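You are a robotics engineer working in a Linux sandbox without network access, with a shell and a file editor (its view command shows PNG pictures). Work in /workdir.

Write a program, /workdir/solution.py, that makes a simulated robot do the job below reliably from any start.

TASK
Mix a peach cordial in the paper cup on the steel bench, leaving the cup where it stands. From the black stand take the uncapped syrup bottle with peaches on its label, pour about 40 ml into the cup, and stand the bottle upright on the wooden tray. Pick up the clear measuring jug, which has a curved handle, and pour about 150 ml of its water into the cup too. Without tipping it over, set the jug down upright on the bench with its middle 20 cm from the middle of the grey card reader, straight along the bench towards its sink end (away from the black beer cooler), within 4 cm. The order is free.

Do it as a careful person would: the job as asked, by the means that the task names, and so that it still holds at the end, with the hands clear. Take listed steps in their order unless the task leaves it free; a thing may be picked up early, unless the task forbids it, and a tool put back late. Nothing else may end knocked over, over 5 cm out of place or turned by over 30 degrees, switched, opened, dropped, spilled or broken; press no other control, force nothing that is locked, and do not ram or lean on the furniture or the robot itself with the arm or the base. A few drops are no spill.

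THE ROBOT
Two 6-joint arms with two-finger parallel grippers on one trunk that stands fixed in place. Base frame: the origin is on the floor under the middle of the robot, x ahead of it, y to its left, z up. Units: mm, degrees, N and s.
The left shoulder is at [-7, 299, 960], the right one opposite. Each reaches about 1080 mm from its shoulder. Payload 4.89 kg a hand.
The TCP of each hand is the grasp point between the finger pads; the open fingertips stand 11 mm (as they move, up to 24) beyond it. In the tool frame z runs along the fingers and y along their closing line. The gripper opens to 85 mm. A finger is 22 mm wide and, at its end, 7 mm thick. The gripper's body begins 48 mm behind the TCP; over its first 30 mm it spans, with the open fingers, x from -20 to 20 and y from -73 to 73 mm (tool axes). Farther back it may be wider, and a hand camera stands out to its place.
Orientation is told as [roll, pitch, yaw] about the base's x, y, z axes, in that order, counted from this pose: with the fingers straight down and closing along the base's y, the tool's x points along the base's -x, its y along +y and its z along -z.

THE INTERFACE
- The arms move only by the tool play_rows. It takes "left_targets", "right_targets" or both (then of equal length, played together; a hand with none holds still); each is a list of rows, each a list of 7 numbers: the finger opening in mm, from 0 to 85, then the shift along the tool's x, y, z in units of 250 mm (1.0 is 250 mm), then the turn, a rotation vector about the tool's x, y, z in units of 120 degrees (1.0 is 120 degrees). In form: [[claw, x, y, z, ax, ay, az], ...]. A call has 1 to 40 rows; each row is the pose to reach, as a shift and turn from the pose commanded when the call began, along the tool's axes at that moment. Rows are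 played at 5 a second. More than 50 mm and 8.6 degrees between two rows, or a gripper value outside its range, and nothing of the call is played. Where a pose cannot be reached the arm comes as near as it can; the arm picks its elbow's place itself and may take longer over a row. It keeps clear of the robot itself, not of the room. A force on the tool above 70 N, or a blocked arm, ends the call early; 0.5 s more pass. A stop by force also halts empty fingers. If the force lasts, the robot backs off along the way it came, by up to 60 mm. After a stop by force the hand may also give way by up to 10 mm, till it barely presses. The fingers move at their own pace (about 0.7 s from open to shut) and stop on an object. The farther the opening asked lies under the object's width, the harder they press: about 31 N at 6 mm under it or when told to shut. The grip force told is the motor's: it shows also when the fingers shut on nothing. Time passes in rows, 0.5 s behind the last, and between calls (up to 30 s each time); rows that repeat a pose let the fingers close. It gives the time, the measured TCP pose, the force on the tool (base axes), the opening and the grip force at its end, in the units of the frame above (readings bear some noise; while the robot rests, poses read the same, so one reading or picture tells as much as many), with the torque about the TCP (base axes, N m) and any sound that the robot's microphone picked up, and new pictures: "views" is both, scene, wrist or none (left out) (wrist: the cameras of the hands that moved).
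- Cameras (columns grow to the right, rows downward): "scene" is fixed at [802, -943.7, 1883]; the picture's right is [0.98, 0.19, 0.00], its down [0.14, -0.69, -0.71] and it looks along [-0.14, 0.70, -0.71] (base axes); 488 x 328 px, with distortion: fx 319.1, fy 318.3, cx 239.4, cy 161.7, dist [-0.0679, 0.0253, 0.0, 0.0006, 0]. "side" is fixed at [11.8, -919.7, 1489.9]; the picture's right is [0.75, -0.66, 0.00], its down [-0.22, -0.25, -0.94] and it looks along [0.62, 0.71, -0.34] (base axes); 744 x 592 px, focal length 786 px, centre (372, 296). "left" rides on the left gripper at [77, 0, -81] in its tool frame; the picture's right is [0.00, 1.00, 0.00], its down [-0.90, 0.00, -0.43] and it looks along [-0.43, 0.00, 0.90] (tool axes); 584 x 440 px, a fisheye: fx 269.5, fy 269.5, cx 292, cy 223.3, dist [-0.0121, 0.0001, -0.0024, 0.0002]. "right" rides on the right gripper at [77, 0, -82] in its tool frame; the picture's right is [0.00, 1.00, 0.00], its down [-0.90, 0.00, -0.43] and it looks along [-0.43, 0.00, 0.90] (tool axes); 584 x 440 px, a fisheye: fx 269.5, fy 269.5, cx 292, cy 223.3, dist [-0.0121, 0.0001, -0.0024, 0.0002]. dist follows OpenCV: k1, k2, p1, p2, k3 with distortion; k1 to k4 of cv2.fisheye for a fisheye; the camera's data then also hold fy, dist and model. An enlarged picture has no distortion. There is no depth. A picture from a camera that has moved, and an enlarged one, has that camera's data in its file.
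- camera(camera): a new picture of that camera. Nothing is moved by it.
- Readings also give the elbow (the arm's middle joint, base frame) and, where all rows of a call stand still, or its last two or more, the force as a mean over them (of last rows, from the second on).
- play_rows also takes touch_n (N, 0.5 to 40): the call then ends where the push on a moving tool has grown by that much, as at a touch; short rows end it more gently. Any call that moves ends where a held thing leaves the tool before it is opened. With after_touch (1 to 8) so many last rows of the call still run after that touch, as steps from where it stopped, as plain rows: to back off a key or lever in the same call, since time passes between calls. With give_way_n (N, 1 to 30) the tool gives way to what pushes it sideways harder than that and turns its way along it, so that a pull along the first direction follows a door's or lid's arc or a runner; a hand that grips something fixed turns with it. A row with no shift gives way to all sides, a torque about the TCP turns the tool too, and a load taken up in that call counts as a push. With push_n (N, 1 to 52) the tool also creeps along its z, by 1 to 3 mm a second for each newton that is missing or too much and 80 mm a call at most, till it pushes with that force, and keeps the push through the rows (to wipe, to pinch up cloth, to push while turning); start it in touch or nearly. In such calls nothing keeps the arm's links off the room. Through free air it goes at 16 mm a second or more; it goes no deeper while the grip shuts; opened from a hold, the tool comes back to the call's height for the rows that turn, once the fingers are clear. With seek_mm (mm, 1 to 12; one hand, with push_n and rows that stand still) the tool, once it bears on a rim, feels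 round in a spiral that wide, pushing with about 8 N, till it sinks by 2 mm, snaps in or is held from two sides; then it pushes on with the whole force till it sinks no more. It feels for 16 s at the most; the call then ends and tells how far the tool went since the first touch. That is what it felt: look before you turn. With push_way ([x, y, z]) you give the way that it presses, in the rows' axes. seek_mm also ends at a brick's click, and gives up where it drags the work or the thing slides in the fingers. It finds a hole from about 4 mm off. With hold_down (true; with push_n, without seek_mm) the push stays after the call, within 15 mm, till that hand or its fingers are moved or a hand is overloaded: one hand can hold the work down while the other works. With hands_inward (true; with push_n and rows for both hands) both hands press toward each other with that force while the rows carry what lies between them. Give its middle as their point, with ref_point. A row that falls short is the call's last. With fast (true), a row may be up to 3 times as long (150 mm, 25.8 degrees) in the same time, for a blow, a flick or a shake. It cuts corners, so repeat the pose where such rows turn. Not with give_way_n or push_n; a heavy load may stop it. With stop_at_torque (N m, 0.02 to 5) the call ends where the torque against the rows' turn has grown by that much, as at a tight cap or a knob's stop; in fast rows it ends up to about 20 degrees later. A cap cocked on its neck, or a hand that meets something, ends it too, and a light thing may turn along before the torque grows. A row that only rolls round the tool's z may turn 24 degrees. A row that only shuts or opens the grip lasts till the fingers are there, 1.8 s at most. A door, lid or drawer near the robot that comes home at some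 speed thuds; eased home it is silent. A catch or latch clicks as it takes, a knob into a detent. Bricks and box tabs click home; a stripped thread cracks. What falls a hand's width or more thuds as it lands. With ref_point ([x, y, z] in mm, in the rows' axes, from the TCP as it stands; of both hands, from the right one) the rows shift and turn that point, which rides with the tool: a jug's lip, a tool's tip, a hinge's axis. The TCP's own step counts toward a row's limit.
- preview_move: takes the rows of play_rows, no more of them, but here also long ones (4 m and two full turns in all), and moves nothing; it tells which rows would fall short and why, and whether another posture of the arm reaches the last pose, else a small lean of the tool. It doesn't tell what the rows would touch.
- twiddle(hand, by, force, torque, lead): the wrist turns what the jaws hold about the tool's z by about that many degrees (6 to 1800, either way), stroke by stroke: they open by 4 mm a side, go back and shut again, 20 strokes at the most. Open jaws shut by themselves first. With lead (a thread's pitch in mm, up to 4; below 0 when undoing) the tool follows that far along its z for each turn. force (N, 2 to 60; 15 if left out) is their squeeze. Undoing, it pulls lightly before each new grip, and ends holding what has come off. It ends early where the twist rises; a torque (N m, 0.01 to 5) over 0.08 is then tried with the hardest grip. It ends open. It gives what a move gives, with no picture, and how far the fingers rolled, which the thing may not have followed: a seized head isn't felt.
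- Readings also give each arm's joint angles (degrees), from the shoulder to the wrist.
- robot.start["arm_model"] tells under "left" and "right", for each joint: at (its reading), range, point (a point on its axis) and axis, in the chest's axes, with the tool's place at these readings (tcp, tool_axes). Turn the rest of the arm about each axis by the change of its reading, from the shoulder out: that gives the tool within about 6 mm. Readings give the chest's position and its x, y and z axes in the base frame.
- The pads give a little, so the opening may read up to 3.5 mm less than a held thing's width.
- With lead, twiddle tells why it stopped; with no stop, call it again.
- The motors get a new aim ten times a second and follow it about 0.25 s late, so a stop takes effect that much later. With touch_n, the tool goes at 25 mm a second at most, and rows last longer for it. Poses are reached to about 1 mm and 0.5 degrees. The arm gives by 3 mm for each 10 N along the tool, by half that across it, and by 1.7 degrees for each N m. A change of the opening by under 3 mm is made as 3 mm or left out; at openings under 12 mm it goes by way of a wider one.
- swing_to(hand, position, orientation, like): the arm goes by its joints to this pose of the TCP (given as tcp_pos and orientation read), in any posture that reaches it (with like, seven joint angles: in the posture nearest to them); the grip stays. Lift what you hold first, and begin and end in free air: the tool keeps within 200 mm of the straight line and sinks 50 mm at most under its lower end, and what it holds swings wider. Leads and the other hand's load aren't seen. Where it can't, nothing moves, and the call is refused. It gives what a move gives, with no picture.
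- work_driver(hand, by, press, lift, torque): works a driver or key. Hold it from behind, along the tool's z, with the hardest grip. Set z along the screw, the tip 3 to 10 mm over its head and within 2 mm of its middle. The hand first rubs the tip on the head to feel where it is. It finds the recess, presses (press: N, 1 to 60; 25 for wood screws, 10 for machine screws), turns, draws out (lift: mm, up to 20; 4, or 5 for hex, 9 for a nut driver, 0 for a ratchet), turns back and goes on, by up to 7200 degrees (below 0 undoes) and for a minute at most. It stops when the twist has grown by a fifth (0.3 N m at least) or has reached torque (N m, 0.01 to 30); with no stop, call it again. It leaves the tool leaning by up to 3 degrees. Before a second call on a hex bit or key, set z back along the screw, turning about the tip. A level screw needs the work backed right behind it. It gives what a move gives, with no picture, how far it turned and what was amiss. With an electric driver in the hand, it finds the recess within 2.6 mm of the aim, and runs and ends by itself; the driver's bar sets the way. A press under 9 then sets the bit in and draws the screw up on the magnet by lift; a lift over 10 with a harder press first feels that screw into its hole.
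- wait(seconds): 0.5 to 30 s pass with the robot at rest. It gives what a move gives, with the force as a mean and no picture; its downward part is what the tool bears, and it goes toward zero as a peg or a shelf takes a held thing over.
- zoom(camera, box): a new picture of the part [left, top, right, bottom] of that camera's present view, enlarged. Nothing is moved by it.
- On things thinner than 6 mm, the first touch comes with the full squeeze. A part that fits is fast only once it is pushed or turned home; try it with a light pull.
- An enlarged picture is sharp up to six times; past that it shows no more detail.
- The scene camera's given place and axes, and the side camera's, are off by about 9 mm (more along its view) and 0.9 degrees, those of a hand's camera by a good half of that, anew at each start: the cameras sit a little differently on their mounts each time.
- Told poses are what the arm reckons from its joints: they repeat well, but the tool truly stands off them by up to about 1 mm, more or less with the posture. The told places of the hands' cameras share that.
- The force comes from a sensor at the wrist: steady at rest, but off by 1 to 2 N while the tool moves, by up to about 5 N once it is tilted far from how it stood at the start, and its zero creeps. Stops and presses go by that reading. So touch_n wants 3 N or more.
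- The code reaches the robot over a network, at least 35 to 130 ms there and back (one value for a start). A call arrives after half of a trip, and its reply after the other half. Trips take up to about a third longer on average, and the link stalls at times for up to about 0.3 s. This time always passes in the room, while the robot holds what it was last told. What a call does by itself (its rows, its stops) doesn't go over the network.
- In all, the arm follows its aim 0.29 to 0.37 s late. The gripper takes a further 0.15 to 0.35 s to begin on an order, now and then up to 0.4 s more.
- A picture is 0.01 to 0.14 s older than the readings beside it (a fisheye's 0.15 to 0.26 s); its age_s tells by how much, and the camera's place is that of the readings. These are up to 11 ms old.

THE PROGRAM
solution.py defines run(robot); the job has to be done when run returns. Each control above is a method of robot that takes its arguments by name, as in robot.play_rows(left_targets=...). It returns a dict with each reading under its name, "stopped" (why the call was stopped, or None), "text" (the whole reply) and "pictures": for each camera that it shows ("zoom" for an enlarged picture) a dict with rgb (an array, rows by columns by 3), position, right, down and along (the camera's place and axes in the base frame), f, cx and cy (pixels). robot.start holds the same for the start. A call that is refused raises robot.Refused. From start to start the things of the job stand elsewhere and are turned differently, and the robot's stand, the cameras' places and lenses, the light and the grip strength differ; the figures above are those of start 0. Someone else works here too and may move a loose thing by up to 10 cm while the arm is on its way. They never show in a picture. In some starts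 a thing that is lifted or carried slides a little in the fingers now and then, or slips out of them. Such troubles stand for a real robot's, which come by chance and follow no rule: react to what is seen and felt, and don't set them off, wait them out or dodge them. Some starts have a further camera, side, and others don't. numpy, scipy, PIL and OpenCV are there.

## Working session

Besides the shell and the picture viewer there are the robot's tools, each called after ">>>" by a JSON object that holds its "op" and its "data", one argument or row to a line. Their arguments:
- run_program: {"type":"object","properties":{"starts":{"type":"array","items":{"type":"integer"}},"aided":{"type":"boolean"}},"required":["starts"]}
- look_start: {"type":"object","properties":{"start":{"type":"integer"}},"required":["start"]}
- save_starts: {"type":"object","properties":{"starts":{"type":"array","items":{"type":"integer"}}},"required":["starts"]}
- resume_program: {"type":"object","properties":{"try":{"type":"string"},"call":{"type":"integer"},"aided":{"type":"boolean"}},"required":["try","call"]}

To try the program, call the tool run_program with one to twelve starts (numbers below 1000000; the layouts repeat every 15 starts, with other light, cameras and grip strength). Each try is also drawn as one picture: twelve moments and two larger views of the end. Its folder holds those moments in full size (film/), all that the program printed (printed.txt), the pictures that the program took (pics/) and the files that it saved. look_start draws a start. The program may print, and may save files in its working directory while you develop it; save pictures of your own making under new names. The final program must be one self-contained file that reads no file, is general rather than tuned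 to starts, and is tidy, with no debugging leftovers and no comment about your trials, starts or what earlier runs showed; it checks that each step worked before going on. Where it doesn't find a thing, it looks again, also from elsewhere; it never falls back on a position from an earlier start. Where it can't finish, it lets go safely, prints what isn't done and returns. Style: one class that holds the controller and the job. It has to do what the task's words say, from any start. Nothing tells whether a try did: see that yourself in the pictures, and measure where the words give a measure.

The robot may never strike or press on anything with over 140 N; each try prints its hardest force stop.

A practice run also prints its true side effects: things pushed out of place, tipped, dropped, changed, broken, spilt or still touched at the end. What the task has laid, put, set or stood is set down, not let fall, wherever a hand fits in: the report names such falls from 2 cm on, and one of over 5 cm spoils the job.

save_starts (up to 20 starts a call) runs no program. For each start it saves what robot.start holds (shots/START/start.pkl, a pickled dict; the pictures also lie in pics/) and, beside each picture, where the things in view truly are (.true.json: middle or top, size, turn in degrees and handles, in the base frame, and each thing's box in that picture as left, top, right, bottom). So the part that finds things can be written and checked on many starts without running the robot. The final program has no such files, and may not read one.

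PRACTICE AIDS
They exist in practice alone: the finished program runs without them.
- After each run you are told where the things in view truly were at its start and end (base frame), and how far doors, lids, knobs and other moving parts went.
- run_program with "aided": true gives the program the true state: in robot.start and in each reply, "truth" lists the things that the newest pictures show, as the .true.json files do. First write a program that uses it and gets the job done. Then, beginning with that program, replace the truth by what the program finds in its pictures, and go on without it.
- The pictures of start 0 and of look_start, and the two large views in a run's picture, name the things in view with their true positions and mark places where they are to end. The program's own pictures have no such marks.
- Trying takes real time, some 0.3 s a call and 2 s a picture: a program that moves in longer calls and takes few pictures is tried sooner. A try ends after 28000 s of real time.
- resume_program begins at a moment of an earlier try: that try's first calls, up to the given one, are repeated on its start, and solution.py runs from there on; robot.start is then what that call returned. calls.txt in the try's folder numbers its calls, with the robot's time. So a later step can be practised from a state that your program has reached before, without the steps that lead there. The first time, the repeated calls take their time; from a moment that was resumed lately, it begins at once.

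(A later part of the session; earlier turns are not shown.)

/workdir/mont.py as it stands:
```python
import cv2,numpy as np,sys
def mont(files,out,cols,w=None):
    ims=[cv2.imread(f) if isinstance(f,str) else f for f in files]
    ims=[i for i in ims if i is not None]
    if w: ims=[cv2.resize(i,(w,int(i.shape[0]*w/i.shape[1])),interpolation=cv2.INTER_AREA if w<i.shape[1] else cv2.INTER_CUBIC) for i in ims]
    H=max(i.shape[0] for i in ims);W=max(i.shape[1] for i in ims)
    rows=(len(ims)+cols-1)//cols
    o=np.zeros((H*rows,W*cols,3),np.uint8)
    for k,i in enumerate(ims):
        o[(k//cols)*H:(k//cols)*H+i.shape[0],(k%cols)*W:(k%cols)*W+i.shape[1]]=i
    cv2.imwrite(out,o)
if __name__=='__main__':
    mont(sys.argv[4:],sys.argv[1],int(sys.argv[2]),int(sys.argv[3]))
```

>>> {"op": "run_program", "data": {
  "starts": [2,4,8,13,6,7,9,10],
  "aided": true
}}

```text
start 2: the program ran to its end; ended at 482 s after 285 calls; force stops 0; side effects: none; picture: runs/020_start2/film.png
truly, at the start (base frame, mm): peach syrup bottle middle [766.0, 481.0, 1058.0], turned -48.0 degrees; paper cup middle [573.0, 78.0, 956.0], turned 1.0 degrees; serving tray top [998.0, -336.0, 909.0], turned 91.0 degrees; measuring jug middle [578.0, -349.0, 972.0], turned 5.0 degrees; steel work bench top [770.0, -410.0, 900.0], turned -90.0 degrees; card reader cancel key middle [514.0, -53.0, 925.0], slid to -0.0 (shut 0.0, open 2.0); card reader seven key middle [531.0, -53.0, 928.0], slid to -0.0 (shut 0.0, open 2.0); card reader four key middle [547.0, -53.0, 931.0], slid to -0.0 (shut 0.0, open 2.0); card reader one key middle [563.0, -53.0, 934.0], slid to -0.0 (shut 0.0, open 2.0); card reader zero key middle [514.0, -69.0, 925.0], slid to -0.0 (shut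 0.0, open 2.0); card reader eight key middle [531.0, -69.0, 928.0], slid to -0.0 (shut 0.0, open 2.0); card reader five key middle [547.0, -69.0, 931.0], slid to -0.0 (shut 0.0, open 2.0); card reader two key middle [563.0, -69.0, 934.0], slid to -0.0 (shut 0.0, open 2.0); card reader enter key middle [514.0, -86.0, 925.0], slid to -0.0 (shut 0.0, open 2.0); card reader nine key middle [531.0, -86.0, 928.0], slid to -0.0 (shut 0.0, open 2.0); card reader six key middle [547.0, -86.0, 931.0], slid to -0.0 (shut 0.0, open 2.0)
truly, at the end (base frame, mm): peach syrup bottle middle [1002.0, -341.0, 1067.0], turned -118.0 degrees; paper cup middle [573.0, 78.0, 956.0], turned 1.0 degrees; serving tray top [998.0, -336.0, 909.0], turned 91.0 degrees; measuring jug middle [591.0, -272.0, 972.0], turned -30.0 degrees; steel work bench top [770.0, -410.0, 900.0], turned -90.0 degrees
truly, parts that move: card reader cancel key slides from 0 (shut) to 2 (open) mm: -0 at the start, -0 to -0 on the way, -0 at the end; card reader seven key slides from 0 (shut) to 2 (open) mm: -0 at the start, -0 to -0 on the way, -0 at the end; card reader four key slides from 0 (shut) to 2 (open) mm: -0 at the start, -0 to -0 on the way, -0 at the end; card reader one key slides from 0 (shut) to 2 (open) mm: -0 at the start, -0 to -0 on the way, -0 at the end; card reader zero key slides from 0 (shut) to 2 (open) mm: -0 at the start, -0 to -0 on the way, -0 at the end; card reader eight key slides from 0 (shut) to 2 (open) mm: -0 at the start, -0 to -0 on the way, -0 at the end; card reader five key slides from 0 (shut) to 2 (open) mm: -0 at the start, -0 to -0 on the way, -0 at the end; card reader two key slides from 0 (shut) to 2 (open) mm: -0 at the start, -0 to -0 on the way, -0 at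 the end
[38] see jug 0.54 [ 563.  -350.1] 5 err [-0.3  0.2] -0 
[38] see bottle 0.59 [764.6 479.1] 0 err [-1.4 -1.9] 
[52] room [411. 336.   0.] 0.0 cpu 12
[84] picked bottle left w 31.3 N 7.0
[102] carried [7.0, 6.7, 6.9, 7.1]
[107] IN HAND bottle [-1.2  0.2 -5.3] tilt 0 told 0 z 5 w 30.4
[110] touch [-3.0, 4.7, -3.8] z 5
[111] release left [636.3 256.1 905.3] 30.4
[144] see bottle 0.72 [631.9 256.5] 0 err [-4.1 -0.5] 
[156] picked bottle right w 76.3 N 7.1
[178] IN HAND bottle [ 4.  -0.4  0.3] tilt 0 told 0 z 30 w 76.3
[180] carried [7.1, 7.1]
[186] way 280 90
 80.7:0(17) 88.7:0(17) 89.4:0(17) 90.1:0(17) 90.8:0(16) 91.5:0(18) 92.2:0(18) 92.9:0(18) 93.6:0(17) 94.3:0(18) 95.0:0(18) 95.7:0(18) 96.4:0(17) 97.1:0(17) 97.8:3(77) 98.4:9(85) 98.7:19(85) 98.6:27(89)
 89.4:39(70)
[279] carried [6.5, 6.1, 6.0, 6.6, 5.8, 5.8, 5.6]
[286] IN HAND bottle [ 1.6 -0.7 -2.9] tilt 0 told 0 z 12 w 76.0
[286] release right [1000.4 -339.6  911.9] 76.0
[319] see jug 0.54 [ 563.1 -349.1] 5 err [-0.2  1.2] -0 
[326] MOVED jug [ 563.4 -350.3  972. ] -> [ 562.4 -347.8  972. ] yaw 5.0 7.0 tilt 0 tcp dist [747, 97]
[334] picked jug right w 9.9 N 4.4
[367] IN HAND jug [ 2.   0.8 -3.5] tilt 3 told 0 z 29 w 9.9
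[374] carried [4.4, 4.0, 4.5, 4.4, 4.7, 4.3]
[380] way 170 180
 48.4:41(99) 56.4:34(99) 57.4:41(99) 58.4:40(100) 59.4:45(99) 60.4:52(89) 61.4:64(91) 62.4:78(94) 63.4:96(94) 64.2:111(96) 64.7:124(93) 65.1:136(97) 65.3:147(91) 65.5:150(99) 65.8:156(99) 66.1:161(97) 66.4:168(99) 66.7:171(99) 67.0:174(98) 67.3:180(97) 67.6:184(98)
 58.4:186(95)
[444] IN HAND jug [ 2.  -0.8 -7.5] tilt 3 told 0 z 40 w 9.9
[451] IN HAND jug [  2.3  -0.7 -13.3] tilt 3 told 0 z 28 w 9.9
[457] carried [2.2, 2.6, 2.2, 2.5, 2.4]
[462] release right [ 578.2 -266.1  917.8] 9.9
[465] MOVED jug [ 580.  -267.1  974. ] -> [ 578.3 -264.6  972. ] yaw -28.0 -30.0 tilt 0 tcp dist [687, 99]
[478] see jug 0.38 [ 577.6 -264.3] -30 err [-0.7  0.4] -0 REJECTED
Done: 39 ml of syrup and 147 ml of water.
[482] end cpu 34

start 4: the program ran to its end; ended at 86 s after 48 calls; force stops 0; side effects: syrup peach is still touched; picture: runs/020_start4/film.png
truly, at the start (base frame, mm): peach syrup bottle middle [766.0, 381.0, 1058.0], turned -48.0 degrees; paper cup middle [701.0, 148.0, 956.0], turned -7.0 degrees; serving tray top [960.0, -475.0, 909.0], turned -90.0 degrees; measuring jug middle [617.0, -321.0, 972.0], turned 94.0 degrees; steel work bench top [770.0, -510.0, 900.0], turned -90.0 degrees; chilled water tap handle middle [553.0, 548.0, 1339.0], turned to 0.0 degrees (shut 0.0, open 48.0); beer tap handle middle [553.0, 633.0, 1345.0], turned to 0.0 degrees (shut 0.0, open 48.0); water flow lever middle [586.0, 513.0, 1274.0], turned to 80.0 degrees (shut 0.0, open 90.0); faceted tumbler middle [546.0, 551.0, 1021.0], turned -80.0 degrees; wooden sign holder middle [304.0, 882.0, 1228.0], turned -30.0 degrees; paper towel middle [569.0, 588.0, 971.0], its own corners [[496.0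, 725.0, 973.0], [496.0, 469.0, 947.0], [642.0, 462.0, 950.0], [642.0, 725.0, 974.0]], 96% lying open; ham sandwich sign middle [306.0, 888.0, 1289.0], turned -30.0 degrees; wooden sign holder middle [158.0, 893.0, 1228.0], turned -20.0 degrees; pan bagna sign middle [159.0, 897.0, 1271.0], turned -20.0 degrees; tall beer glass middle [688.0, 401.0, 979.0], turned 75.0 degrees
truly, at the end (base frame, mm): peach syrup bottle middle [767.0, 381.0, 1087.0], turned -48.0 degrees; paper cup middle [701.0, 148.0, 956.0], turned -7.0 degrees; serving tray top [960.0, -475.0, 909.0], turned -90.0 degrees; measuring jug middle [617.0, -321.0, 972.0], turned 94.0 degrees; steel work bench top [770.0, -510.0, 900.0], turned -90.0 degrees; syrup bottle cap middle [851.0, 382.0, 1206.0], turned -28.0 degrees; syrup bottle cap middle [936.0, 379.0, 1206.0], turned -40.0 degrees; strawberry syrup bottle middle [851.0, 382.0, 1058.0], turned -28.0 degrees; water flow lever middle [586.0, 513.0, 1274.0], turned to 80.0 degrees (shut 0.0, open 90.0); tall beer glass middle [688.0, 401.0, 979.0], turned 75.0 degrees; syrup bottle cap middle [1021.0, 376.0, 1206.0], turned -70.0 degrees; lemon syrup bottle middle [936.0, 379.0, 1058.0], turned -40.0 degrees; chilled water tap handle middle [553.0, 548.0, 1339.0], turned to 0.0 degrees (shut 0.0, open 48.0); grenadine syrup bottle middle [1021.0, 376.0, 1058.0], turned -70.0 degrees; faceted tumbler middle [546.0, 551.0, 1021.0], turned -80.0 degrees; beer tap handle middle [553.0, 633.0, 1345.0], turned to 0.0 degrees (shut 0.0, open 48.0)
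truly, parts that move: chilled water tap handle turns from 0 (shut) to 48 (open) degrees: 0 at the start, 0 to 0 on the way, 0 at the end; beer tap handle turns from 0 (shut) to 48 (open) degrees: 0 at the start, 0 to 0 on the way, 0 at the end; water flow lever turns from 0 (shut) to 90 (open) degrees: 80 at the start, 80 to 80 on the way, 80 at the end
[40] see jug 0.36 [ 617.9 -334.6] 93 err [-0.1  1. ] -1 
[40] see bottle 0.61 [771.5 375.2] 0 err [ 5.5 -5.8] 
[55] room [408. 237.   0.] 0.0 cpu 12
[75] see bottle 0.79 [769.5 382.8] 0 err [3.5 1.8] 
[86] picked bottle left w 31.2 N 6.6
add syrup: there is no way to set the bottle down
add syrup: there is no way to set the bottle down
add syrup: there is no way to set the bottle down
add syrup: there is no way to set the bottle down
add syrup: there is no way to set the bottle down
add syrup: there is no way to set the bottle down
add syrup: there is no way to set the bottle down
add syrup: there is no way to set the bottle down
add syrup: there is no way to set the bottle down
let go: there is no way to set the bottle down
let go: there is no way to set the bottle down
let go: there is no way to set the bottle down
let go: there is no way to set the bottle down
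let go: there is no way to set the bottle down
let go: there is no way to set the bottle down
let go: there is no way to set the bottle down
let go: there is no way to set the bottle down
let go: there is no way to set the bottle down
Not done: add syrup, stand bottle on tray, add water, stand jug by reader, clear hands
[86] end cpu 47

start 8: the program ran to its end; ended at 519 s after 311 calls; force stops 0; side effects: none; picture: runs/020_start8/film.png
truly, at the start (base frame, mm): peach syrup bottle middle [716.0, 381.0, 1058.0], turned -48.0 degrees; paper cup middle [433.0, -50.0, 956.0], turned -25.0 degrees; serving tray top [925.0, -469.0, 909.0], turned 87.0 degrees; measuring jug middle [603.0, -463.0, 972.0], turned 95.0 degrees; steel work bench top [720.0, -510.0, 900.0], turned -90.0 degrees; card reader enter key middle [531.0, 154.0, 925.0], slid to -0.0 (shut 0.0, open 2.0); card reader nine key middle [548.0, 154.0, 928.0], slid to -0.0 (shut 0.0, open 2.0); card reader zero key middle [531.0, 171.0, 925.0], slid to -0.0 (shut 0.0, open 2.0); card reader eight key middle [548.0, 171.0, 928.0], slid to -0.0 (shut 0.0, open 2.0); card reader six key middle [564.0, 154.0, 931.0], slid to -0.0 (shut 0.0, open 2.0); card reader cancel key middle [531.0, 187.0, 925.0], slid to -0.0 (shut 0.0, open 2.0); card reader five key middle [564.0, 171.0, 931.0], slid to -0.0 (shut 0.0, open 2.0); card reader seven key middle [548.0, 187.0, 928.0], slid to -0.0 (shut 0.0, open 2.0); card reader three key middle [580.0, 154.0, 934.0], slid to -0.0 (shut 0.0, open 2.0); card reader four key middle [564.0, 187.0, 931.0], slid to -0.0 (shut 0.0, open 2.0); card reader two key middle [580.0, 171.0, 934.0], slid to -0.0 (shut 0.0, open 2.0)
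truly, at the end (base frame, mm): peach syrup bottle middle [930.0, -470.0, 1067.0], turned -109.0 degrees; paper cup middle [433.0, -50.0, 956.0], turned -25.0 degrees; serving tray top [925.0, -469.0, 909.0], turned 87.0 degrees; measuring jug middle [607.0, -26.0, 972.0], turned 80.0 degrees; steel work bench top [720.0, -510.0, 900.0], turned -90.0 degrees; water flow lever middle [536.0, 513.0, 1274.0], turned to 80.0 degrees (shut 0.0, open 90.0); chilled water tap handle middle [503.0, 548.0, 1339.0], turned to 0.0 degrees (shut 0.0, open 48.0); beer tap handle middle [503.0, 633.0, 1345.0], turned to 0.0 degrees (shut 0.0, open 48.0)
truly, parts that move: card reader enter key slides from 0 (shut) to 2 (open) mm: -0 at the start, -0 to -0 on the way, -0 at the end; card reader nine key slides from 0 (shut) to 2 (open) mm: -0 at the start, -0 to -0 on the way, -0 at the end; card reader zero key slides from 0 (shut) to 2 (open) mm: -0 at the start, -0 to -0 on the way, -0 at the end; card reader eight key slides from 0 (shut) to 2 (open) mm: -0 at the start, -0 to -0 on the way, -0 at the end; card reader six key slides from 0 (shut) to 2 (open) mm: -0 at the start, -0 to -0 on the way, -0 at the end; card reader cancel key slides from 0 (shut) to 2 (open) mm: -0 at the start, -0 to -0 on the way, -0 at the end; card reader five key slides from 0 (shut) to 2 (open) mm: -0 at the start, -0 to -0 on the way, -0 at the end; card reader seven key slides from 0 (shut) to 2 (open) mm: -0 at the start, -0 to -0 on the way, -0 at the end
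[39] see jug 0.07 [ 603.7 -477.8] 93 err [-0.6 -0.1] -2 
[39] see bottle 0.44 [719.1 377.1] 0 err [ 3.1 -3.9] 
[53] see jug 0.30 [ 603.6 -475.8] 93 err [-0.7  1.8] -2 REJECTED
[53] room [360. 237.   0.] 0.0 cpu 11
[85] picked bottle left w 31.2 N 6.9
[120] carried [6.9, 6.2, 6.0, 5.8, 5.6, 6.0]
[126] release left [631.3 -23.5 900. ] 31.2
[169] picked bottle right w 74.7 N 6.4
[186] carried [6.4, 7.1, 6.8]
[194] way 160 -90
 81.7:0(12) 89.7:0(12) 90.4:0(13) 91.1:0(13) 91.8:0(13) 92.5:0(12) 93.2:0(13) 93.9:0(13) 94.6:0(13) 95.3:0(13) 96.0:0(12) 96.7:0(12) 97.4:0(13) 98.1:9(59) 98.5:17(72) 98.5:24(78) 98.4:30(79) 98.3:37(81)
 89.1:46(64)
[276] carried [6.3, 6.1, 5.5, 4.7, 4.9]
[284] touch [0.3, -0.7, -3.4] z 9
[285] release right [ 930.2 -470.7  909.4] 74.7
[311] see jug 0.40 [ 602.3 -477.9] 95 err [-1.9 -0.3] 0 
[326] picked jug right w 9.6 N 4.4
[375] carried [4.4, 4.0, 3.7, 4.3, 5.3, 6.7, 6.5]
[382] way 330 180
 48.4:42(94) 56.4:42(93) 57.4:41(93) 58.4:42(92) 59.4:42(80) 60.4:-(32)
 51.2:49(96) 59.2:48(96) 60.2:49(83) 61.2:53(88) 62.2:62(91) 63.2:76(90) 64.2:91(95) 65.2:107(94) 66.0:121(94) 66.6:131(94) 67.1:141(95) 67.6:150(96) 67.9:157(98) 68.2:164(98) 68.5:168(98) 68.8:173(97) 69.1:177(96) 69.4:181(99) 69.7:183(97) 70.0:188(96) 70.3:191(96)
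 61.1:194(98)
[485] carried [4.0, 3.2, 3.2, 2.7, 2.4, 2.0, 2.0]
[491] release right [602.6 -40.8 904.5] 9.6
Done: 46 ml of syrup and 148 ml of water.
[519] end cpu 34

start 13: the program ran to its end; ended at 665 s after 389 calls; force stops 0; side effects: none; picture: runs/020_start13/film.png
truly, at the start (base frame, mm): peach syrup bottle middle [766.0, 431.0, 1058.0], turned -48.0 degrees; paper cup middle [595.0, 246.0, 956.0], turned 157.0 degrees; serving tray top [926.0, -366.0, 909.0], turned 96.0 degrees; measuring jug middle [642.0, -260.0, 972.0], turned -89.0 degrees; steel work bench top [770.0, -460.0, 900.0], turned -90.0 degrees
truly, at the end (base frame, mm): peach syrup bottle middle [932.0, -368.0, 1067.0], turned -124.0 degrees; paper cup middle [595.0, 246.0, 956.0], turned 157.0 degrees; serving tray top [926.0, -366.0, 909.0], turned 96.0 degrees; measuring jug middle [762.0, -33.0, 972.0], turned 131.0 degrees; steel work bench top [770.0, -460.0, 900.0], turned -90.0 degrees; water flow lever middle [585.0, 563.0, 1274.0], turned to 80.0 degrees (shut 0.0, open 90.0); chilled water tap handle middle [553.0, 598.0, 1339.0], turned to 0.0 degrees (shut 0.0, open 48.0)
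truly, parts that move: water flow lever turns from 0 (shut) to 90 (open) degrees: 80 at the start, 80 to 80 on the way, 80 at the end; chilled water tap handle turns from 0 (shut) to 48 (open) degrees: 0 at the start, 0 to 0 on the way, 0 at the end; beer tap handle turns from 0 (shut) to 48 (open) degrees: 0 at the start, 0 to 0 on the way, 0 at the end; card reader seven key slides from 0 (shut) to 2 (open) mm: -0 at the start, -0 to -0 on the way, -0 at the end; card reader four key slides from 0 (shut) to 2 (open) mm: -0 at the start, -0 to -0 on the way, -0 at the end; card reader one key slides from 0 (shut) to 2 (open) mm: -0 at the start, -0 to -0 on the way, -0 at the end; beer flow lever turns from 0 (shut) to 90 (open) degrees: 80 at the start, 80 to 80 on the way, 80 at the end; card reader two key slides from 0 (shut) to 2 (open) mm: -0 at the start, -0 to -0 on the way, -0 at the end
0.8 N 7.6
[110] IN HAND bottle [-3.5 -0.9 -7.1] tilt 0 told 0 z 60 w 29.0
[128] carried [7.6, 7.8, 8.1, 7.3, 6.7, 7.4, 6.9, 7.0]
[135] touch [-3.5, -0.6, -4.2] z 7
[137] release left [769.7 -15.6 907.2] 29.0
[160] see bottle 0.75 [770.5 -17.2] 0 err [ 3.5 -0.2] 
[179] picked bottle right w 76.6 N 6.8
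[215] carried [6.8, 6.6, 6.8, 6.5, 6.6]
[222] see cup 0.87 [589.8 246.2] 0 err [-5.2  0.2] 
[222] way 350 90
[227] IN HAND bottle [-1.9  0.4 -4.7] tilt 81 told 81 z 99 w 76.3
 81.1:0(19) 89.1:0(19) 89.8:0(18) 90.5:0(19) 91.2:0(19) 91.9:0(19) 92.6:0(18) 93.3:0(19) 94.0:0(20) 94.7:0(20) 95.4:0(19) 96.1:0(19) 96.8:0(18) 97.5:0(22) 98.2:0(36) 98.9:9(61) 99.2:17(69) 99.2:24(69) 99.1:31(72)
 89.9:39(54)
[309] IN HAND bottle [-3.2 -0.5 -9. ] tilt 1 told 0 z 118 w 73.8
[322] carried [6.4, 6.1, 6.1, 6.1, 5.8, 6.2, 5.9, 5.8]
[329] touch [9.1, -1.6, -1.8] z 16
[332] touch [9.0, -1.9, -1.7] z 16
[333] release right [ 933.7 -367.5  915.9] 73.1
[358] see jug 0.60 [ 644.  -244.9] -89 err [2.3 0.5] -0 
[373] picked jug right w 9.4 N 4.2
[378] IN HAND jug [ 2.1 -1.1 -6.7] tilt 3 told 0 z 31 w 10.1
[383] carried [4.2, 3.8, 4.2]
[389] touch [4.7, 1.4, -2.7] z 9
[391] release right [ 591.9 -287.2  909.7] 9.4
[393] MOVED jug [ 589.9 -288.   975. ] -> [ 592.6 -286.4  972. ] yaw -118.0 -121.0 tilt 0 tcp dist [708, 96]
[418] see jug 0.54 [ 593.3 -284.9] -120 err [0.7 1.5] 1 
[432] picked jug right w 10.1 N 4.6
add water: there is no way to pour from the jug
[446] IN HAND jug [ 1.3 -2.8 -3.1] tilt 2 told 0 z 30 w 10.1
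[462] carried [4.6, 4.3, 4.3, 4.1]
[469] touch [5.6, -2.9, -1.8] z 4
[471] release right [636.8 -62.5 904.7] 10.1
[511] picked jug right w 10.1 N 4.4
[514] IN HAND jug [ 1.3 -0.7 -6.3] tilt 3 told 0 z 29 w 10.1
[544] carried [4.4, 4.1, 3.6, 3.9, 4.2]
[550] see cup 0.85 [590.6 242.7] 0 err [-4.4 -3.3] 
[550] way 350 180
 48.5:42(97)[558] IN HAND jug [  1.4  -0.7 -10.4] tilt 59 told 56 z 121 w 9.4
 56.5:43(96) 57.5:43(96) 58.5:43(96) 59.5:44(96) 60.5:41(98) 61.5:-(36)
 52.3:57(98) 60.3:59(98) 61.3:59(100) 62.3:64(90) 63.3:72(95) 64.3:88(90) 65.3:100(92) 66.0:115(95) 66.7:126(95) 67.1:136(96) 67.5:145(94) 67.8:152(98) 68.0:157(98) 68.3:161(98) 68.6:166(99) 68.9:169(98) 69.2:174(99) 69.5:177(98) 69.8:181(98) 70.1:184(99)
 60.9:188(96)
[632] carried [2.6, 2.5, 2.6, 2.5, 2.5]
[640] release right [769.7 -46.4 913.8] 9.4
[642] MOVED jug [769.1 -44.6 975. ] -> [771.6 -44.1 972. ] yaw 128.0 131.0 tilt 0 tcp dist [657, 98]
Done: 39 ml of syrup and 149 ml of water.
[665] end cpu 42

start 6: the program ran to its end; ended at 502 s after 312 calls; force stops 0; side effects: none; picture: runs/020_start6/film.png
truly, at the start (base frame, mm): peach syrup bottle middle [766.0, 331.0, 1058.0], turned -48.0 degrees; paper cup middle [538.0, 152.0, 956.0], turned 81.0 degrees; serving tray top [917.0, -541.0, 909.0], turned -170.0 degrees; measuring jug middle [554.0, -199.0, 972.0], turned -120.0 degrees; steel work bench top [770.0, -560.0, 900.0], turned -90.0 degrees; beer tap handle middle [553.0, 583.0, 1345.0], turned to 0.0 degrees (shut 0.0, open 48.0); chilled water tap handle middle [553.0, 498.0, 1339.0], turned to 0.0 degrees (shut 0.0, open 48.0); water flow lever middle [586.0, 463.0, 1274.0], turned to 80.0 degrees (shut 0.0, open 90.0); faceted tumbler middle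 [546.0, 501.0, 1021.0], turned -80.0 degrees; ham sandwich sign middle [306.0, 838.0, 1289.0], turned -30.0 degrees; paper towel middle [569.0, 538.0, 971.0], its own corners [[496.0, 675.0, 973.0], [496.0, 419.0, 947.0], [642.0, 412.0, 950.0], [642.0, 675.0, 974.0]], 96% lying open; shallow steel pan middle [385.0, 985.0, 1233.0], turned -92.0 degrees; tall beer glass middle [688.0, 351.0, 979.0], turned 75.0 degrees; braided drain hose middle [434.0, 654.0, 807.0]
truly, at the end (base frame, mm): peach syrup bottle middle [923.0, -548.0, 1067.0], turned -85.0 degrees; paper cup middle [538.0, 152.0, 956.0], turned 81.0 degrees; serving tray top [917.0, -541.0, 909.0], turned -170.0 degrees; measuring jug middle [696.0, -208.0, 972.0], turned -179.0 degrees; steel work bench top [770.0, -560.0, 900.0], turned -90.0 degrees; chilled water tap handle middle [553.0, 498.0, 1339.0], turned to 0.0 degrees (shut 0.0, open 48.0); water flow lever middle [586.0, 463.0, 1274.0], turned to 80.0 degrees (shut 0.0, open 90.0); beer tap handle middle [553.0, 583.0, 1345.0], turned to 0.0 degrees (shut 0.0, open 48.0)
truly, parts that move: beer tap handle turns from 0 (shut) to 48 (open) degrees: 0 at the start, 0 to 0 on the way, 0 at the end; chilled water tap handle turns from 0 (shut) to 48 (open) degrees: 0 at the start, 0 to 0 on the way, 0 at the end; water flow lever turns from 0 (shut) to 90 (open) degrees: 80 at the start, 80 to 80 on the way, 80 at the end; card reader cancel key slides from 0 (shut) to 2 (open) mm: -0 at the start, -0 to -0 on the way, -0 at the end; card reader zero key slides from 0 (shut) to 2 (open) mm: -0 at the start, -0 to -0 on the way, -0 at the end; card reader seven key slides from 0 (shut) to 2 (open) mm: -0 at the start, -0 to -0 on the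 way, -0 at the end; card reader enter key slides from 0 (shut) to 2 (open) mm: -0 at the start, -0 to -0 on the way, -0 at the end; card reader eight key slides from 0 (shut) to 2 (open) mm: -0 at the start, -0 to -0 on the way, -0 at the end
[38] see tray 0.83 [ 924.7 -547.7] 10 err [ 7.7 -6.7] 180 
[38] see bottle 0.59 [773.4 324.1] 0 err [ 7.4 -6.9] 
[51] room [411. 189.   0.] 0.0 cpu 11
[80] picked bottle left w 31.3 N 5.7
[99] carried [5.7, 5.8, 6.2, 5.5]
[106] touch [0.5, -0.3, 0.0] z 0
[108] release left [862.2 109.8 900.1] 31.3
[153] picked bottle right w 76.7 N 6.6
[163] IN HAND bottle [ 0.8  0.2 -4.9] tilt 0 told 0 z 30 w 76.3
[175] carried [6.6, 6.5, 7.0, 7.3]
[183] way 180 -90
 81.4:0(11) 89.4:0(12) 90.1:0(11) 90.8:0(12) 91.5:0(11) 92.2:0(11) 92.9:0(12) 93.6:0(13) 94.3:0(12) 95.0:0(12) 95.7:0(11) 96.4:0(12) 97.1:0(14) 97.8:0(24) 98.5:9(58) 98.8:19(68) 98.7:25(75) 98.5:30(74) 98.4:35(77)
 89.2:43(65)
[283] carried [6.0, 5.8, 5.8, 5.8, 5.8, 5.8, 5.4, 5.9]
[287] IN HAND bottle [-1.8 -0.5 -8.8] tilt 0 told 0 z 18 w 74.2
[290] touch [1.8, 0.5, -2.0] z 18
[291] release right [ 924.3 -548.2  917.7] 74.2
[300] see tray 0.58 [ 918.7 -542.2] 10 err [ 1.7 -1.2] -180 
[339] picked jug right w 10.1 N 4.9
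[360] IN HAND jug [ 0.7 -2.6 -3.2] tilt 3 told 0 z 29 w 10.1
[367] carried [4.9, 4.5, 4.0, 3.8]
[373] way 30 180
 46.2:44(98) 54.2:44(96) 55.2:44(95) 56.2:44(96) 57.2:44(95) 58.2:44(99) 59.2:50(91) 60.2:60(90) 61.2:72(89) 62.2:87(89) 63.2:105(96) 63.9:123(90) 64.2:136(97) 64.4:146(97) 64.6:154(98) 64.8:159(97) 65.1:163(95) 65.4:169(98) 65.7:172(97) 66.0:177(98) 66.3:182(98) 66.6:186(95) 66.9:189(98)
 57.7:194(98)
[436] release right [ 620.1 -203.2  928.7] 9.7
[438] MOVED jug [ 618.7 -201.   995. ] -> [ 623.7 -201.   972. ] yaw -180.0 -180.0 tilt 0 tcp dist [646, 96]
stand jug by reader: the jug has slipped in the right hand
[473] picked jug right w 9.7 N 3.1
[478] IN HAND jug [ 1.6 -1.8 -3.5] tilt 2 told 0 z 31 w 9.7
[479] carried [2.4, 2.0, 1.8, 3.1, 3.1]
[485] release right [ 711.8 -211.1  904.7] 9.7
[488] MOVED jug [ 709.7 -209.   974. ] -> [ 710.7 -207.7  972. ] yaw -180.0 -179.0 tilt 0 tcp dist [711, 96]
Done: 43 ml of syrup and 150 ml of water.
[502] end cpu 31

start 7: the program ran to its end; ended at 541 s after 332 calls; force stops 0; side effects: none; picture: runs/020_start7/film.png
truly, at the start (base frame, mm): peach syrup bottle middle [766.0, 331.0, 1058.0], turned -48.0 degrees; paper cup middle [531.0, 121.0, 956.0], turned -44.0 degrees; serving tray top [960.0, -525.0, 909.0], turned -90.0 degrees; measuring jug middle [590.0, -496.0, 972.0], turned -174.0 degrees; steel work bench top [770.0, -560.0, 900.0], turned -90.0 degrees
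truly, at the end (base frame, mm): peach syrup bottle middle [961.0, -525.0, 1067.0], turned 179.0 degrees; paper cup middle [531.0, 121.0, 956.0], turned -44.0 degrees; serving tray top [960.0, -525.0, 909.0], turned -90.0 degrees; measuring jug middle [819.0, -190.0, 972.0], turned -177.0 degrees; steel work bench top [770.0, -560.0, 900.0], turned -90.0 degrees; chilled water tap handle middle [553.0, 498.0, 1339.0], turned to 0.0 degrees (shut 0.0, open 48.0); water flow lever middle [586.0, 463.0, 1274.0], turned to 80.0 degrees (shut 0.0, open 90.0); beer tap handle middle [553.0, 583.0, 1345.0], turned to 0.0 degrees (shut 0.0, open 48.0)
truly, parts that move: chilled water tap handle turns from 0 (shut) to 48 (open) degrees: 0 at the start, 0 to 0 on the way, 0 at the end; water flow lever turns from 0 (shut) to 90 (open) degrees: 80 at the start, 80 to 80 on the way, 80 at the end; beer tap handle turns from 0 (shut) to 48 (open) degrees: 0 at the start, 0 to 0 on the way, 0 at the end; card reader cancel key slides from 0 (shut) to 2 (open) mm: -0 at the start, -0 to -0 on the way, -0 at the end; card reader seven key slides from 0 (shut) to 2 (open) mm: -0 at the start, -0 to -0 on the way, -0 at the end; card reader four key slides from 0 (shut) to 2 (open) mm: -0 at the start, -0 to -0 on the way, -0 at the end; card reader one key slides from 0 (shut) to 2 (open) mm: -0 at the start, -0 to -0 on the way, -0 at the end; card reader zero key slides from 0 (shut) to 2 (open) mm: -0 at the start, -0 to -0 on the way, -0 at the end
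[38] see jug 0.09 [ 604.5 -493.5] -171 err [-0.2  1. ] 3 
[38] see bottle 0.56 [770.2 324.5] 0 err [ 4.2 -6.5] 
[52] room [411. 189.   0.] 0.0 cpu 12
[83] picked bottle left w 31.2 N 7.2
[104] IN HAND bottle [-2.1  0.9 -3.9] tilt 0 told 0 z 30 w 30.7
[112] carried [7.2, 6.4, 5.8, 6.7, 6.9]
[120] touch [-2.6, 0.2, -1.8] z 4
[121] release left [590.8 -71.7 903.7] 30.7
[162] IN HAND bottle [ -1.7   0.5 -23.8] tilt 0 told 0 z 30 w 73.7
[163] picked bottle right w 73.7 N 6.6
[175] IN HAND bottle [ -0.8  -0.5 -31.2] tilt 1 told 0 z 31 w 73.2
[175] touch [-0.7, -2.7, -4.7] z 31
[176] release right [572.6   2.6 931.2] 73.2
add syrup: the bottle has slipped in the right hand
[209] picked bottle right w 75.1 N 6.7
[223] carried [6.6, -1.4, 6.7, 7.7, 8.3]
[230] way 110 -90
 81.2:0(13) 89.2:0(14) 89.9:0(14) 90.6:0(13) 91.3:0(13) 92.0:0(13) 92.7:0(13) 93.4:0(13) 94.1:0(13) 94.8:0(14) 95.5:0(13) 96.2:0(14) 96.9:0(14) 97.6:0(11) 98.3:6(67) 98.8:17(69) 98.8:27(74)
 89.6:39(63)
[320] carried [7.9, 8.1, 9.0, 9.0, 8.6, 9.3, 9.2]
[328] touch [0.7, -2.2, -7.9] z 10
[329] release right [ 961.1 -525.8  910. ] 75.1
[360] see jug 0.28 [ 607.6 -492.8] -174 err [3.  1.7] 0 REJECTED
[360] see jug 0.32 [ 607.5 -492.9] -174 err [2.9 1.6] 0 REJECTED
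[384] picked jug right w 10.1 N 4.7
[404] IN HAND jug [ 1.1 -1.9 -6. ] tilt 3 told 0 z 30 w 10.1
[424] IN HAND jug [ 2.  -3.1 -9.9] tilt 3 told 0 z 30 w 10.1
[426] carried [4.7, 4.3, 4.4, 4.3, 4.2, 3.9]
[432] way 30 180
 47.0:42(98) 55.0:41(98) 56.0:40(98) 57.0:41(98) 58.0:41(98) 59.0:-(39)
 49.8:48(98) 57.8:46(98) 58.8:46(99) 59.8:50(100) 60.8:57(89) 61.8:68(83) 62.8:83(92) 63.8:102(99) 64.4:116(97) 64.9:125(95) 65.4:137(92) 65.8:146(98) 66.0:153(98) 66.2:158(99) 66.5:162(98) 66.8:167(93) 67.1:171(99) 67.4:174(96) 67.7:178(96) 68.0:184(99)
 58.8:186(98)
[513] carried [2.4, 2.5, 2.3, 3.1, 3.2]
[521] release right [ 834.8 -192.7  911.2] 9.6
Done: 39 ml of syrup and 147 ml of water.
[541] end cpu 36

start 9: the program ran to its end; ended at 531 s after 311 calls; force stops 0; side effects: none; picture: runs/020_start9/film.png
truly, at the start (base frame, mm): peach syrup bottle middle [766.0, 381.0, 1058.0], turned -48.0 degrees; paper cup middle [568.0, 183.0, 956.0], turned 113.0 degrees; serving tray top [934.0, -456.0, 909.0], turned -11.0 degrees; measuring jug middle [624.0, -334.0, 972.0], turned -82.0 degrees; steel work bench top [770.0, -510.0, 900.0], turned -90.0 degrees; water flow lever middle [585.0, 513.0, 1274.0], turned to 80.0 degrees (shut 0.0, open 90.0); chilled water tap handle middle [553.0, 548.0, 1339.0], turned to 0.0 degrees (shut 0.0, open 48.0)
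truly, at the end (base frame, mm): peach syrup bottle middle [938.0, -460.0, 1067.0], turned -109.0 degrees; paper cup middle [568.0, 183.0, 956.0], turned 113.0 degrees; serving tray top [934.0, -456.0, 909.0], turned -11.0 degrees; measuring jug middle [745.0, -159.0, 972.0], turned -60.0 degrees; steel work bench top [770.0, -510.0, 900.0], turned -90.0 degrees; chilled water tap handle middle [553.0, 548.0, 1339.0], turned to 0.0 degrees (shut 0.0, open 48.0); water flow lever middle [585.0, 513.0, 1274.0], turned to 80.0 degrees (shut 0.0, open 90.0)
truly, parts that move: water flow lever turns from 0 (shut) to 90 (open) degrees: 80 at the start, 80 to 80 on the way, 80 at the end; chilled water tap handle turns from 0 (shut) to 48 (open) degrees: 0 at the start, 0 to 0 on the way, 0 at the end; card reader enter key slides from 0 (shut) to 2 (open) mm: -0 at the start, -0 to -0 on the way, -0 at the end; card reader cancel key slides from 0 (shut) to 2 (open) mm: -0 at the start, -0 to -0 on the way, -0 at the end; card reader zero key slides from 0 (shut) to 2 (open) mm: -0 at the start, -0 to -0 on the way, -0 at the end; card reader seven key slides from 0 (shut) to 2 (open) mm: -0 at the start, -0 to -0 on the way, -0 at the end; card reader eight key slides from 0 (shut) to 2 (open) mm: -0 at the start, -0 to -0 on the way, -0 at the end; card reader nine key slides from 0 (shut) to 2 (open) mm: -0 at the start, -0 to -0 on the way, -0 at the end
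[37] see jug 0.46 [ 621.9 -319.1] -83 err [-0.   0.4] -1 
[37] see tray 0.76 [ 942.7 -458.5] 168 err [ 8.7 -2.5] 179 
[51] room [408. 237.   0.] 0.0 cpu 11
[81] picked bottle left w 31.2 N 6.7
[124] carried [6.7, 7.1, 6.8, 6.4, 6.0, 6.5, 6.3]
[131] touch [0.7, -0.8, -1.8] z 0
[133] release left [497.6  21.3 899.5] 31.2
[164] see bottle 0.83 [502.   24.5] 0 err [4.  3.5] 
[172] IN HAND bottle [-4.8  0.7  0. ] tilt 0 told 0 z 0 w 74.8
[176] picked bottle right w 74.8 N 6.5
[193] carried [6.5, 6.4, 5.6]
[199] way 10 90
 81.7:0(11) 89.7:0(9) 90.4:0(9) 91.1:0(9) 91.8:0(9) 92.5:0(9) 93.2:0(9) 93.9:0(9) 94.6:0(9) 95.3:0(9) 96.0:0(9) 96.7:0(10) 97.4:0(11) 98.1:3(51) 98.7:9(63) 99.0:17(67) 99.1:25(68) 98.9:31(70)
 89.7:40(59)
[296] carried [5.7, 6.4, 6.1, 5.4, 5.3, 5.9, 4.5, 4.4]
[304] touch [3.2, -5.8, -5.4] z 9
[305] release right [ 942.  -458.7  909.3] 74.8
[315] see tray 0.60 [ 932.6 -458.8] 169 err [-1.4 -2.8] -180 
[338] see jug 0.60 [ 622. -319.] -83 err [0.1 0.5] -1 
[353] picked jug right w 9.9 N 4.3
[416] IN HAND jug [ 1.5  2.  -3.2] tilt 3 told 0 z 30 w 9.9
[418] carried [4.3, 5.7, 5.0, 5.3, 5.2, 5.6, 5.1, 4.7, 5.1]
[424] way 180 180
 48.8:40(98) 56.8:40(98) 57.8:33(100) 58.8:-(35)
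 49.6:50(98) 57.6:50(99) 58.6:52(98) 59.6:59(90) 60.6:69(93) 61.6:81(100) 62.6:96(91) 63.5:118(94) 63.9:131(96) 64.1:143(96) 64.3:151(100) 64.5:154(98) 64.8:159(97) 65.2:164(98) 65.5:169(98) 65.8:172(98) 66.1:177(96) 66.4:181(95) 66.7:185(98)
 57.5:188(97)
[502] carried [4.3, 4.2, 3.7, 2.8]
[509] touch [2.2, -4.5, -3.8] z 5
[510] release right [ 736.5 -147.2  905.2] 9.9
[513] MOVED jug [ 737.2 -148.5  975. ] -> [ 737.6 -146.3  972. ] yaw -58.0 -60.0 tilt 0 tcp dist [689, 96]
Done: 40 ml of syrup and 147 ml of water.
[531] end cpu 34

start 10: the program ran to its end; ended at 484 s after 301 calls; force stops 0; side effects: none; picture: runs/020_start10/film.png
truly, at the start (base frame, mm): peach syrup bottle middle [616.0, 431.0, 1058.0], turned -48.0 degrees; paper cup middle [373.0, 69.0, 956.0], turned -82.0 degrees; serving tray top [813.0, -360.0, 909.0], turned -91.0 degrees; measuring jug middle [539.0, -344.0, 972.0], turned 98.0 degrees; steel work bench top [620.0, -460.0, 900.0], turned -90.0 degrees; card reader zero key middle [606.0, 145.0, 925.0], slid to -0.0 (shut 0.0, open 2.0); card reader cancel key middle [606.0, 161.0, 925.0], slid to -0.0 (shut 0.0, open 2.0); card reader enter key middle [606.0, 128.0, 925.0], slid to -0.0 (shut 0.0, open 2.0); card reader eight key middle [623.0, 145.0, 928.0], slid to -0.0 (shut 0.0, open 2.0); card reader seven key middle [623.0, 161.0, 928.0], slid to -0.0 (shut 0.0, open 2.0); card reader nine key middle [623.0, 128.0, 928.0], slid to -0.0 (shut 0.0, open 2.0); card reader five key middle [639.0, 145.0, 931.0], slid to -0.0 (shut 0.0, open 2.0); card reader four key middle [639.0, 161.0, 931.0], slid to -0.0 (shut 0.0, open 2.0); card reader six key middle [639.0, 128.0, 931.0], slid to -0.0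 (shut 0.0, open 2.0); card reader two key middle [655.0, 145.0, 934.0], slid to -0.0 (shut 0.0, open 2.0); card reader one key middle [655.0, 161.0, 934.0], slid to -0.0 (shut 0.0, open 2.0)
truly, at the end (base frame, mm): peach syrup bottle middle [848.0, -361.0, 1067.0], turned -117.0 degrees; paper cup middle [373.0, 69.0, 956.0], turned -82.0 degrees; serving tray top [813.0, -360.0, 909.0], turned -91.0 degrees; measuring jug middle [676.0, -49.0, 972.0], turned 130.0 degrees; steel work bench top [620.0, -460.0, 900.0], turned -90.0 degrees; water flow lever middle [435.0, 563.0, 1274.0], turned to 80.0 degrees (shut 0.0, open 90.0); chilled water tap handle middle [403.0, 598.0, 1339.0], turned to 0.0 degrees (shut 0.0, open 48.0); beer tap handle middle [403.0, 683.0, 1345.0], turned to 0.0 degrees (shut 0.0, open 48.0)
truly, parts that move: card reader zero key slides from 0 (shut) to 2 (open) mm: -0 at the start, -0 to -0 on the way, -0 at the end; card reader cancel key slides from 0 (shut) to 2 (open) mm: -0 at the start, -0 to -0 on the way, -0 at the end; card reader enter key slides from 0 (shut) to 2 (open) mm: -0 at the start, -0 to -0 on the way, -0 at the end; card reader eight key slides from 0 (shut) to 2 (open) mm: -0 at the start, -0 to -0 on the way, -0 at the end; card reader seven key slides from 0 (shut) to 2 (open) mm: -0 at the start, -0 to -0 on the way, -0 at the end; card reader nine key slides from 0 (shut) to 2 (open) mm: -0 at the start, -0 to -0 on the way, -0 at the end; card reader five key slides from 0 (shut) to 2 (open) mm: -0 at the start, -0 to -0 on the way, -0 at the end; card reader four key slides from 0 (shut) to 2 (open) mm: -0 at the start, -0 to -0 on the way, -0 at the end
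[38] see jug 0.37 [ 541.9 -358.4] 98 err [0.9 0.2] 0 
[38] see bottle 0.54 [615.9 435.3] 0 err [-0.1  4.3] 
[51] room [261. 288.   0.] 0.0 cpu 11
[82] picked bottle left w 31.6 N 5.5
[113] carried [5.5, 5.7, 5.6, 5.6, 5.6]
[119] release left [530.8 -17.2 900.8] 31.6
[150] see bottle 0.76 [528.  -19.2] 0 err [-4.  -2.2] 
[158] IN HAND bottle [ 4.2 -0.7 -0.7] tilt 0 told 0 z 1 w 74.1
[161] picked bottle right w 74.1 N 7.5
[174] carried [7.5, 6.7]
[179] way 150 -90
 80.0:0(12) 88.0:0(12) 88.7:0(12) 89.4:0(12) 90.1:0(12) 90.8:0(12) 91.5:0(12) 92.2:0(12) 92.9:0(12) 93.6:0(12) 94.3:0(11) 95.0:0(12) 95.7:0(12) 96.4:0(11) 97.1:0(12) 97.8:0(11) 98.5:0(27) 99.2:13(72) 99.4:22(76) 99.2:30(83)
 90.0:38(61)
[260] carried [6.3, 5.9, 6.2, 6.1, 5.9]
[267] touch [0.3, -0.4, -2.3] z 10
[269] release right [ 844.5 -361.5  910.2] 74.1
[295] see jug 0.60 [ 539.7 -356.6] 99 err [-1.4  2. ] 1 
[310] picked jug right w 9.8 N 4.1
[351] IN HAND jug [ 0.9 -2.1 -3.9] tilt 3 told 0 z 30 w 10.1
[353] carried [4.1, 4.0, 4.2, 3.8, 3.9, 4.1]
[358] way 350 180
 49.7:33(97) 57.7:33(97) 58.7:33(97) 59.7:33(97) 60.7:-(32)
 51.5:41(97) 59.5:41(98) 60.5:41(99) 61.5:46(87) 62.5:56(93) 63.5:67(94) 64.5:82(85) 65.5:96(96) 66.4:108(96) 67.1:121(97) 67.7:133(94) 68.0:144(97) 68.2:149(95) 68.5:156(97) 68.8:161(98) 69.1:165(98) 69.4:168(99) 69.7:172(99) 70.0:175(97) 70.3:178(98) 70.6:180(95) 70.9:183(94) 71.2:186(97)
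 62.0:190(97)
[448] carried [2.7, 2.5, 2.6, 2.3, 2.5, 2.4]
[456] touch [-0.5, 0.7, -1.8] z 4
[457] release right [684.3 -61.9 904.3] 9.8
Done: 38 ml of syrup and 151 ml of water.
[484] end cpu 34
```

```bash
cd /workdir && for s in 7 13 2; do echo == $s; grep -n camera runs/020_start$s/calls.txt | cut -c1-60 | awk '{printf "%s | ", $0} END {print ""}' | cut -c1-2500; done; ls runs/020_start7/pics | grep -v json | tr '\n' ' ' | cut -c1-3000; tail -8 runs/020_start4/calls.txt | cut -c1-300
```

```text
== 7
5:5 6.3 s camera | 8:8 10.1 s camera | 11:11 15.2 s camera | 14:14 19.1 s camera | 18:18 24.2 s camera | 21:21 27.8 s camera | 24:24 32.7 s camera | 27:27 36.0 s camera | 45:45 80.1 s camera | 48:48 83.3 s camera | 51:51 91.2 s camera | 54:54 98.6 s camera | 57:57 106.1 s camera | 60:60 112.3 s camera | 83:83 160.1 s camera | 86:86 163.3 s camera | 93:93 176.5 s camera | 108:108 205.5 s camera | 111:111 208.7 s camera | 118:118 219.9 s camera | 121:121 223.0 s camera | 169:169 280.7 s camera | 172:172 288.1 s camera | 175:175 295.5 s camera | 178:178 302.9 s camera | 181:181 310.0 s camera | 184:184 317.0 s camera | 187:187 320.0 s camera | 197:197 340.1 s camera | 207:207 360.1 s camera | 214:214 369.6 s camera | 219:219 381.2 s camera | 222:222 384.4 s camera | 229:229 398.1 s camera | 232:232 405.2 s camera | 235:235 412.5 s camera | 238:238 419.7 s camera | 241:241 425.6 s camera | 306:306 488.5 s camera | 309:309 495.8 s camera | 312:312 502.7 s camera | 315:315 509.8 s camera | 318:318 512.9 s camera | 
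== 13
5:5 6.1 s camera | 8:8 9.5 s camera | 11:11 14.6 s camera | 14:14 18.4 s camera | 18:18 23.4 s camera | 21:21 26.8 s camera | 24:24 31.7 s camera | 27:27 34.9 s camera | 45:45 78.8 s camera | 48:48 82.0 s camera | 51:51 90.2 s camera | 54:54 97.2 s camera | 57:57 104.3 s camera | 60:60 111.4 s camera | 63:63 118.6 s camera | 66:66 125.6 s camera | 69:69 128.5 s camera | 92:92 176.2 s camera | 95:95 179.3 s camera | 102:102 193.1 s camera | 105:105 200.5 s camera | 108:108 207.9 s camera | 111:111 214.7 s camera | 161:161 273.5 s camera | 164:164 280.8 s camera | 167:167 288.1 s camera | 170:170 295.4 s camera | 173:173 302.8 s camera | 176:176 310.9 s camera | 179:179 317.8 s camera | 182:182 321.9 s camera | 194:194 343.3 s camera | 203:203 358.5 s camera | 208:208 370.0 s camera | 211:211 373.2 s camera | 214:214 379.8 s camera | 217:217 382.6 s camera | 233:233 417.7 s camera | 238:238 429.0 s camera | 241:241 432.2 s camera | 248:248 447.9 s camera | 251:251 455.6 s camera | 254:254 462.1 s camera | 270:270 496.7 s camera | 275:275 508.2 s camera | 278:278 511.4 s camera | 285:285 525.9 s camera | 288:288 533.0 s camera | 291:291 540.0 s camera | 294:294 544.5 s camera | 361:361 606.7 s camera | 364:364 614.0 s camera | 367:367 621.3 s camera | 370:370 628.7 s camera | 373:373 631.7 s camera | 
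== 2
5:5 6.9 s camera | 8:8 10.6 s camera | 11:11 15.7 s camera | 14:14 19.6 s camera | 18:18 24.7 s camera | 21:21 28.2 s camera | 24:24 33.1 s camera | 27:27 36.4 s camera | 45:45 80.3 s camera | 48:48 83.6 s camera | 51:51 91.1 s camera | 54:54 98.3 s camera | 57:57 102.4 s camera | 80:80 152.4 s camera | 83:83 155.7 s camera | 92:92 180.1 s camera | 140:140 236.3 s camera | 143:143 243.7 s camera | 146:146 251.2 s camera | 149:149 258.7 s camera | 152:152 266.2 s camera | 155:155 273.4 s camera | 158:158 279.3 s camera | 166:166 294.4 s camera | 178:178 318.8 s camera | 183:183 330.8 s camera | 186:186 334.0 s camera | 193:193 349.1 s camera | 196:196 356.4 s camera | 199:199 362.8 s camera | 202:202 369.0 s camera | 205:205 374.1 s camera | 259:259 430.4 s camera | 262:262 438.0 s camera | 265:265 445.4 s camera | 268:268 453.0 s camera | 271:271 457.2 s camera | 283:283 478.4 s camera | 
000_left.png 000_right.png 000_scene.png 000_side.png 006_left.png 009_left.png 013_left.png 017_left.png 022_right.png 025_right.png 029_right.png 032_right.png 038_zoom.png 043_zoom.png 047_zoom.png 051_zoom.png 056_left.png 060_left.png 064_left.png 068_left.png 072_left.png 076_left.png 093_zoom.png 097_zoom.png 100_zoom.png 105_right.png 108_right.png 112_zoom.png 117_right.png 123_zoom.png 126_zoom.png 129_zoom.png 134_right.png 137_right.png 141_zoom.png 145_right.png 148_right.png 153_zoom.png 156_zoom.png 158_zoom.png 161_zoom.png 163_zoom.png 165_zoom.png 167_zoom.png 169_zoom.png 171_zoom.png 173_zoom.png 175_zoom.png 177_zoom.png 179_zoom.png 181_zoom.png 183_zoom.png 185_zoom.png 188_zoom.png 190_zoom.png 193_zoom.png 200_right.png 204_right.png 207_right.png 211_right.png 214_right.png 217_right.png 221_right.png 232_right.png 235_zoom.png 242_zoom.png 243_right.png 244_zoom.png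 247_zoom.png 250_right.png 256_right.png 259_right.png 262_zoom.png 267_right.png 270_right.png 273_right.png 277_right.png 280_right.png 283_zoom.png 286_zoom.png 288_zoom.png 290_zoom.png 292_zoom.png 295_zoom.png 297_zoom.png 300_zoom.png 302_zoom.png 304_zoom.png 306_zoom.png 308_zoom.png 310_zoom.png 312_zoom.png 314_zoom.png 316_zoom.png 318_zoom.png 320_zoom.png 322_zoom.png 324_zoom.png 326_zoom.png 328_zoom.png 330_zoom.png 332_zoom.png 335_zoom.png 337_zoom.png 339_zoom.png 342_zoom.png 347_right.png 351_right.png 354_right.png 357_right.png 360_right.png 371_zoom.png 374_zoom.png 
41 75.3 s zoom
42 79.0 s play_rows
43 80.7 s wait
44 82.9 s play_rows
45 83.0 s camera
46 84.5 s play_rows
47 86.1 s wait
48 86.2 s camera
```

```bash
cd /workdir && python - <<'E'
import cv2
from mont import mont
L=[('7','056_left'),('7','060_left'),('7','076_left'),('7','105_right'),('7','108_right'),('7','117_right'),('7','256_right'),('7','267_right'),('7','360_right')]
ims=[]
for s,n in L:
    im=cv2.imread(f'runs/020_start{s}/pics/{n}.png'); cv2.putText(im,n,(5,20),0,0.6,(0,255,0),2); ims.append(im)
mont(ims,'v/a.png',3,584)
E
```

```text
(no output)
```

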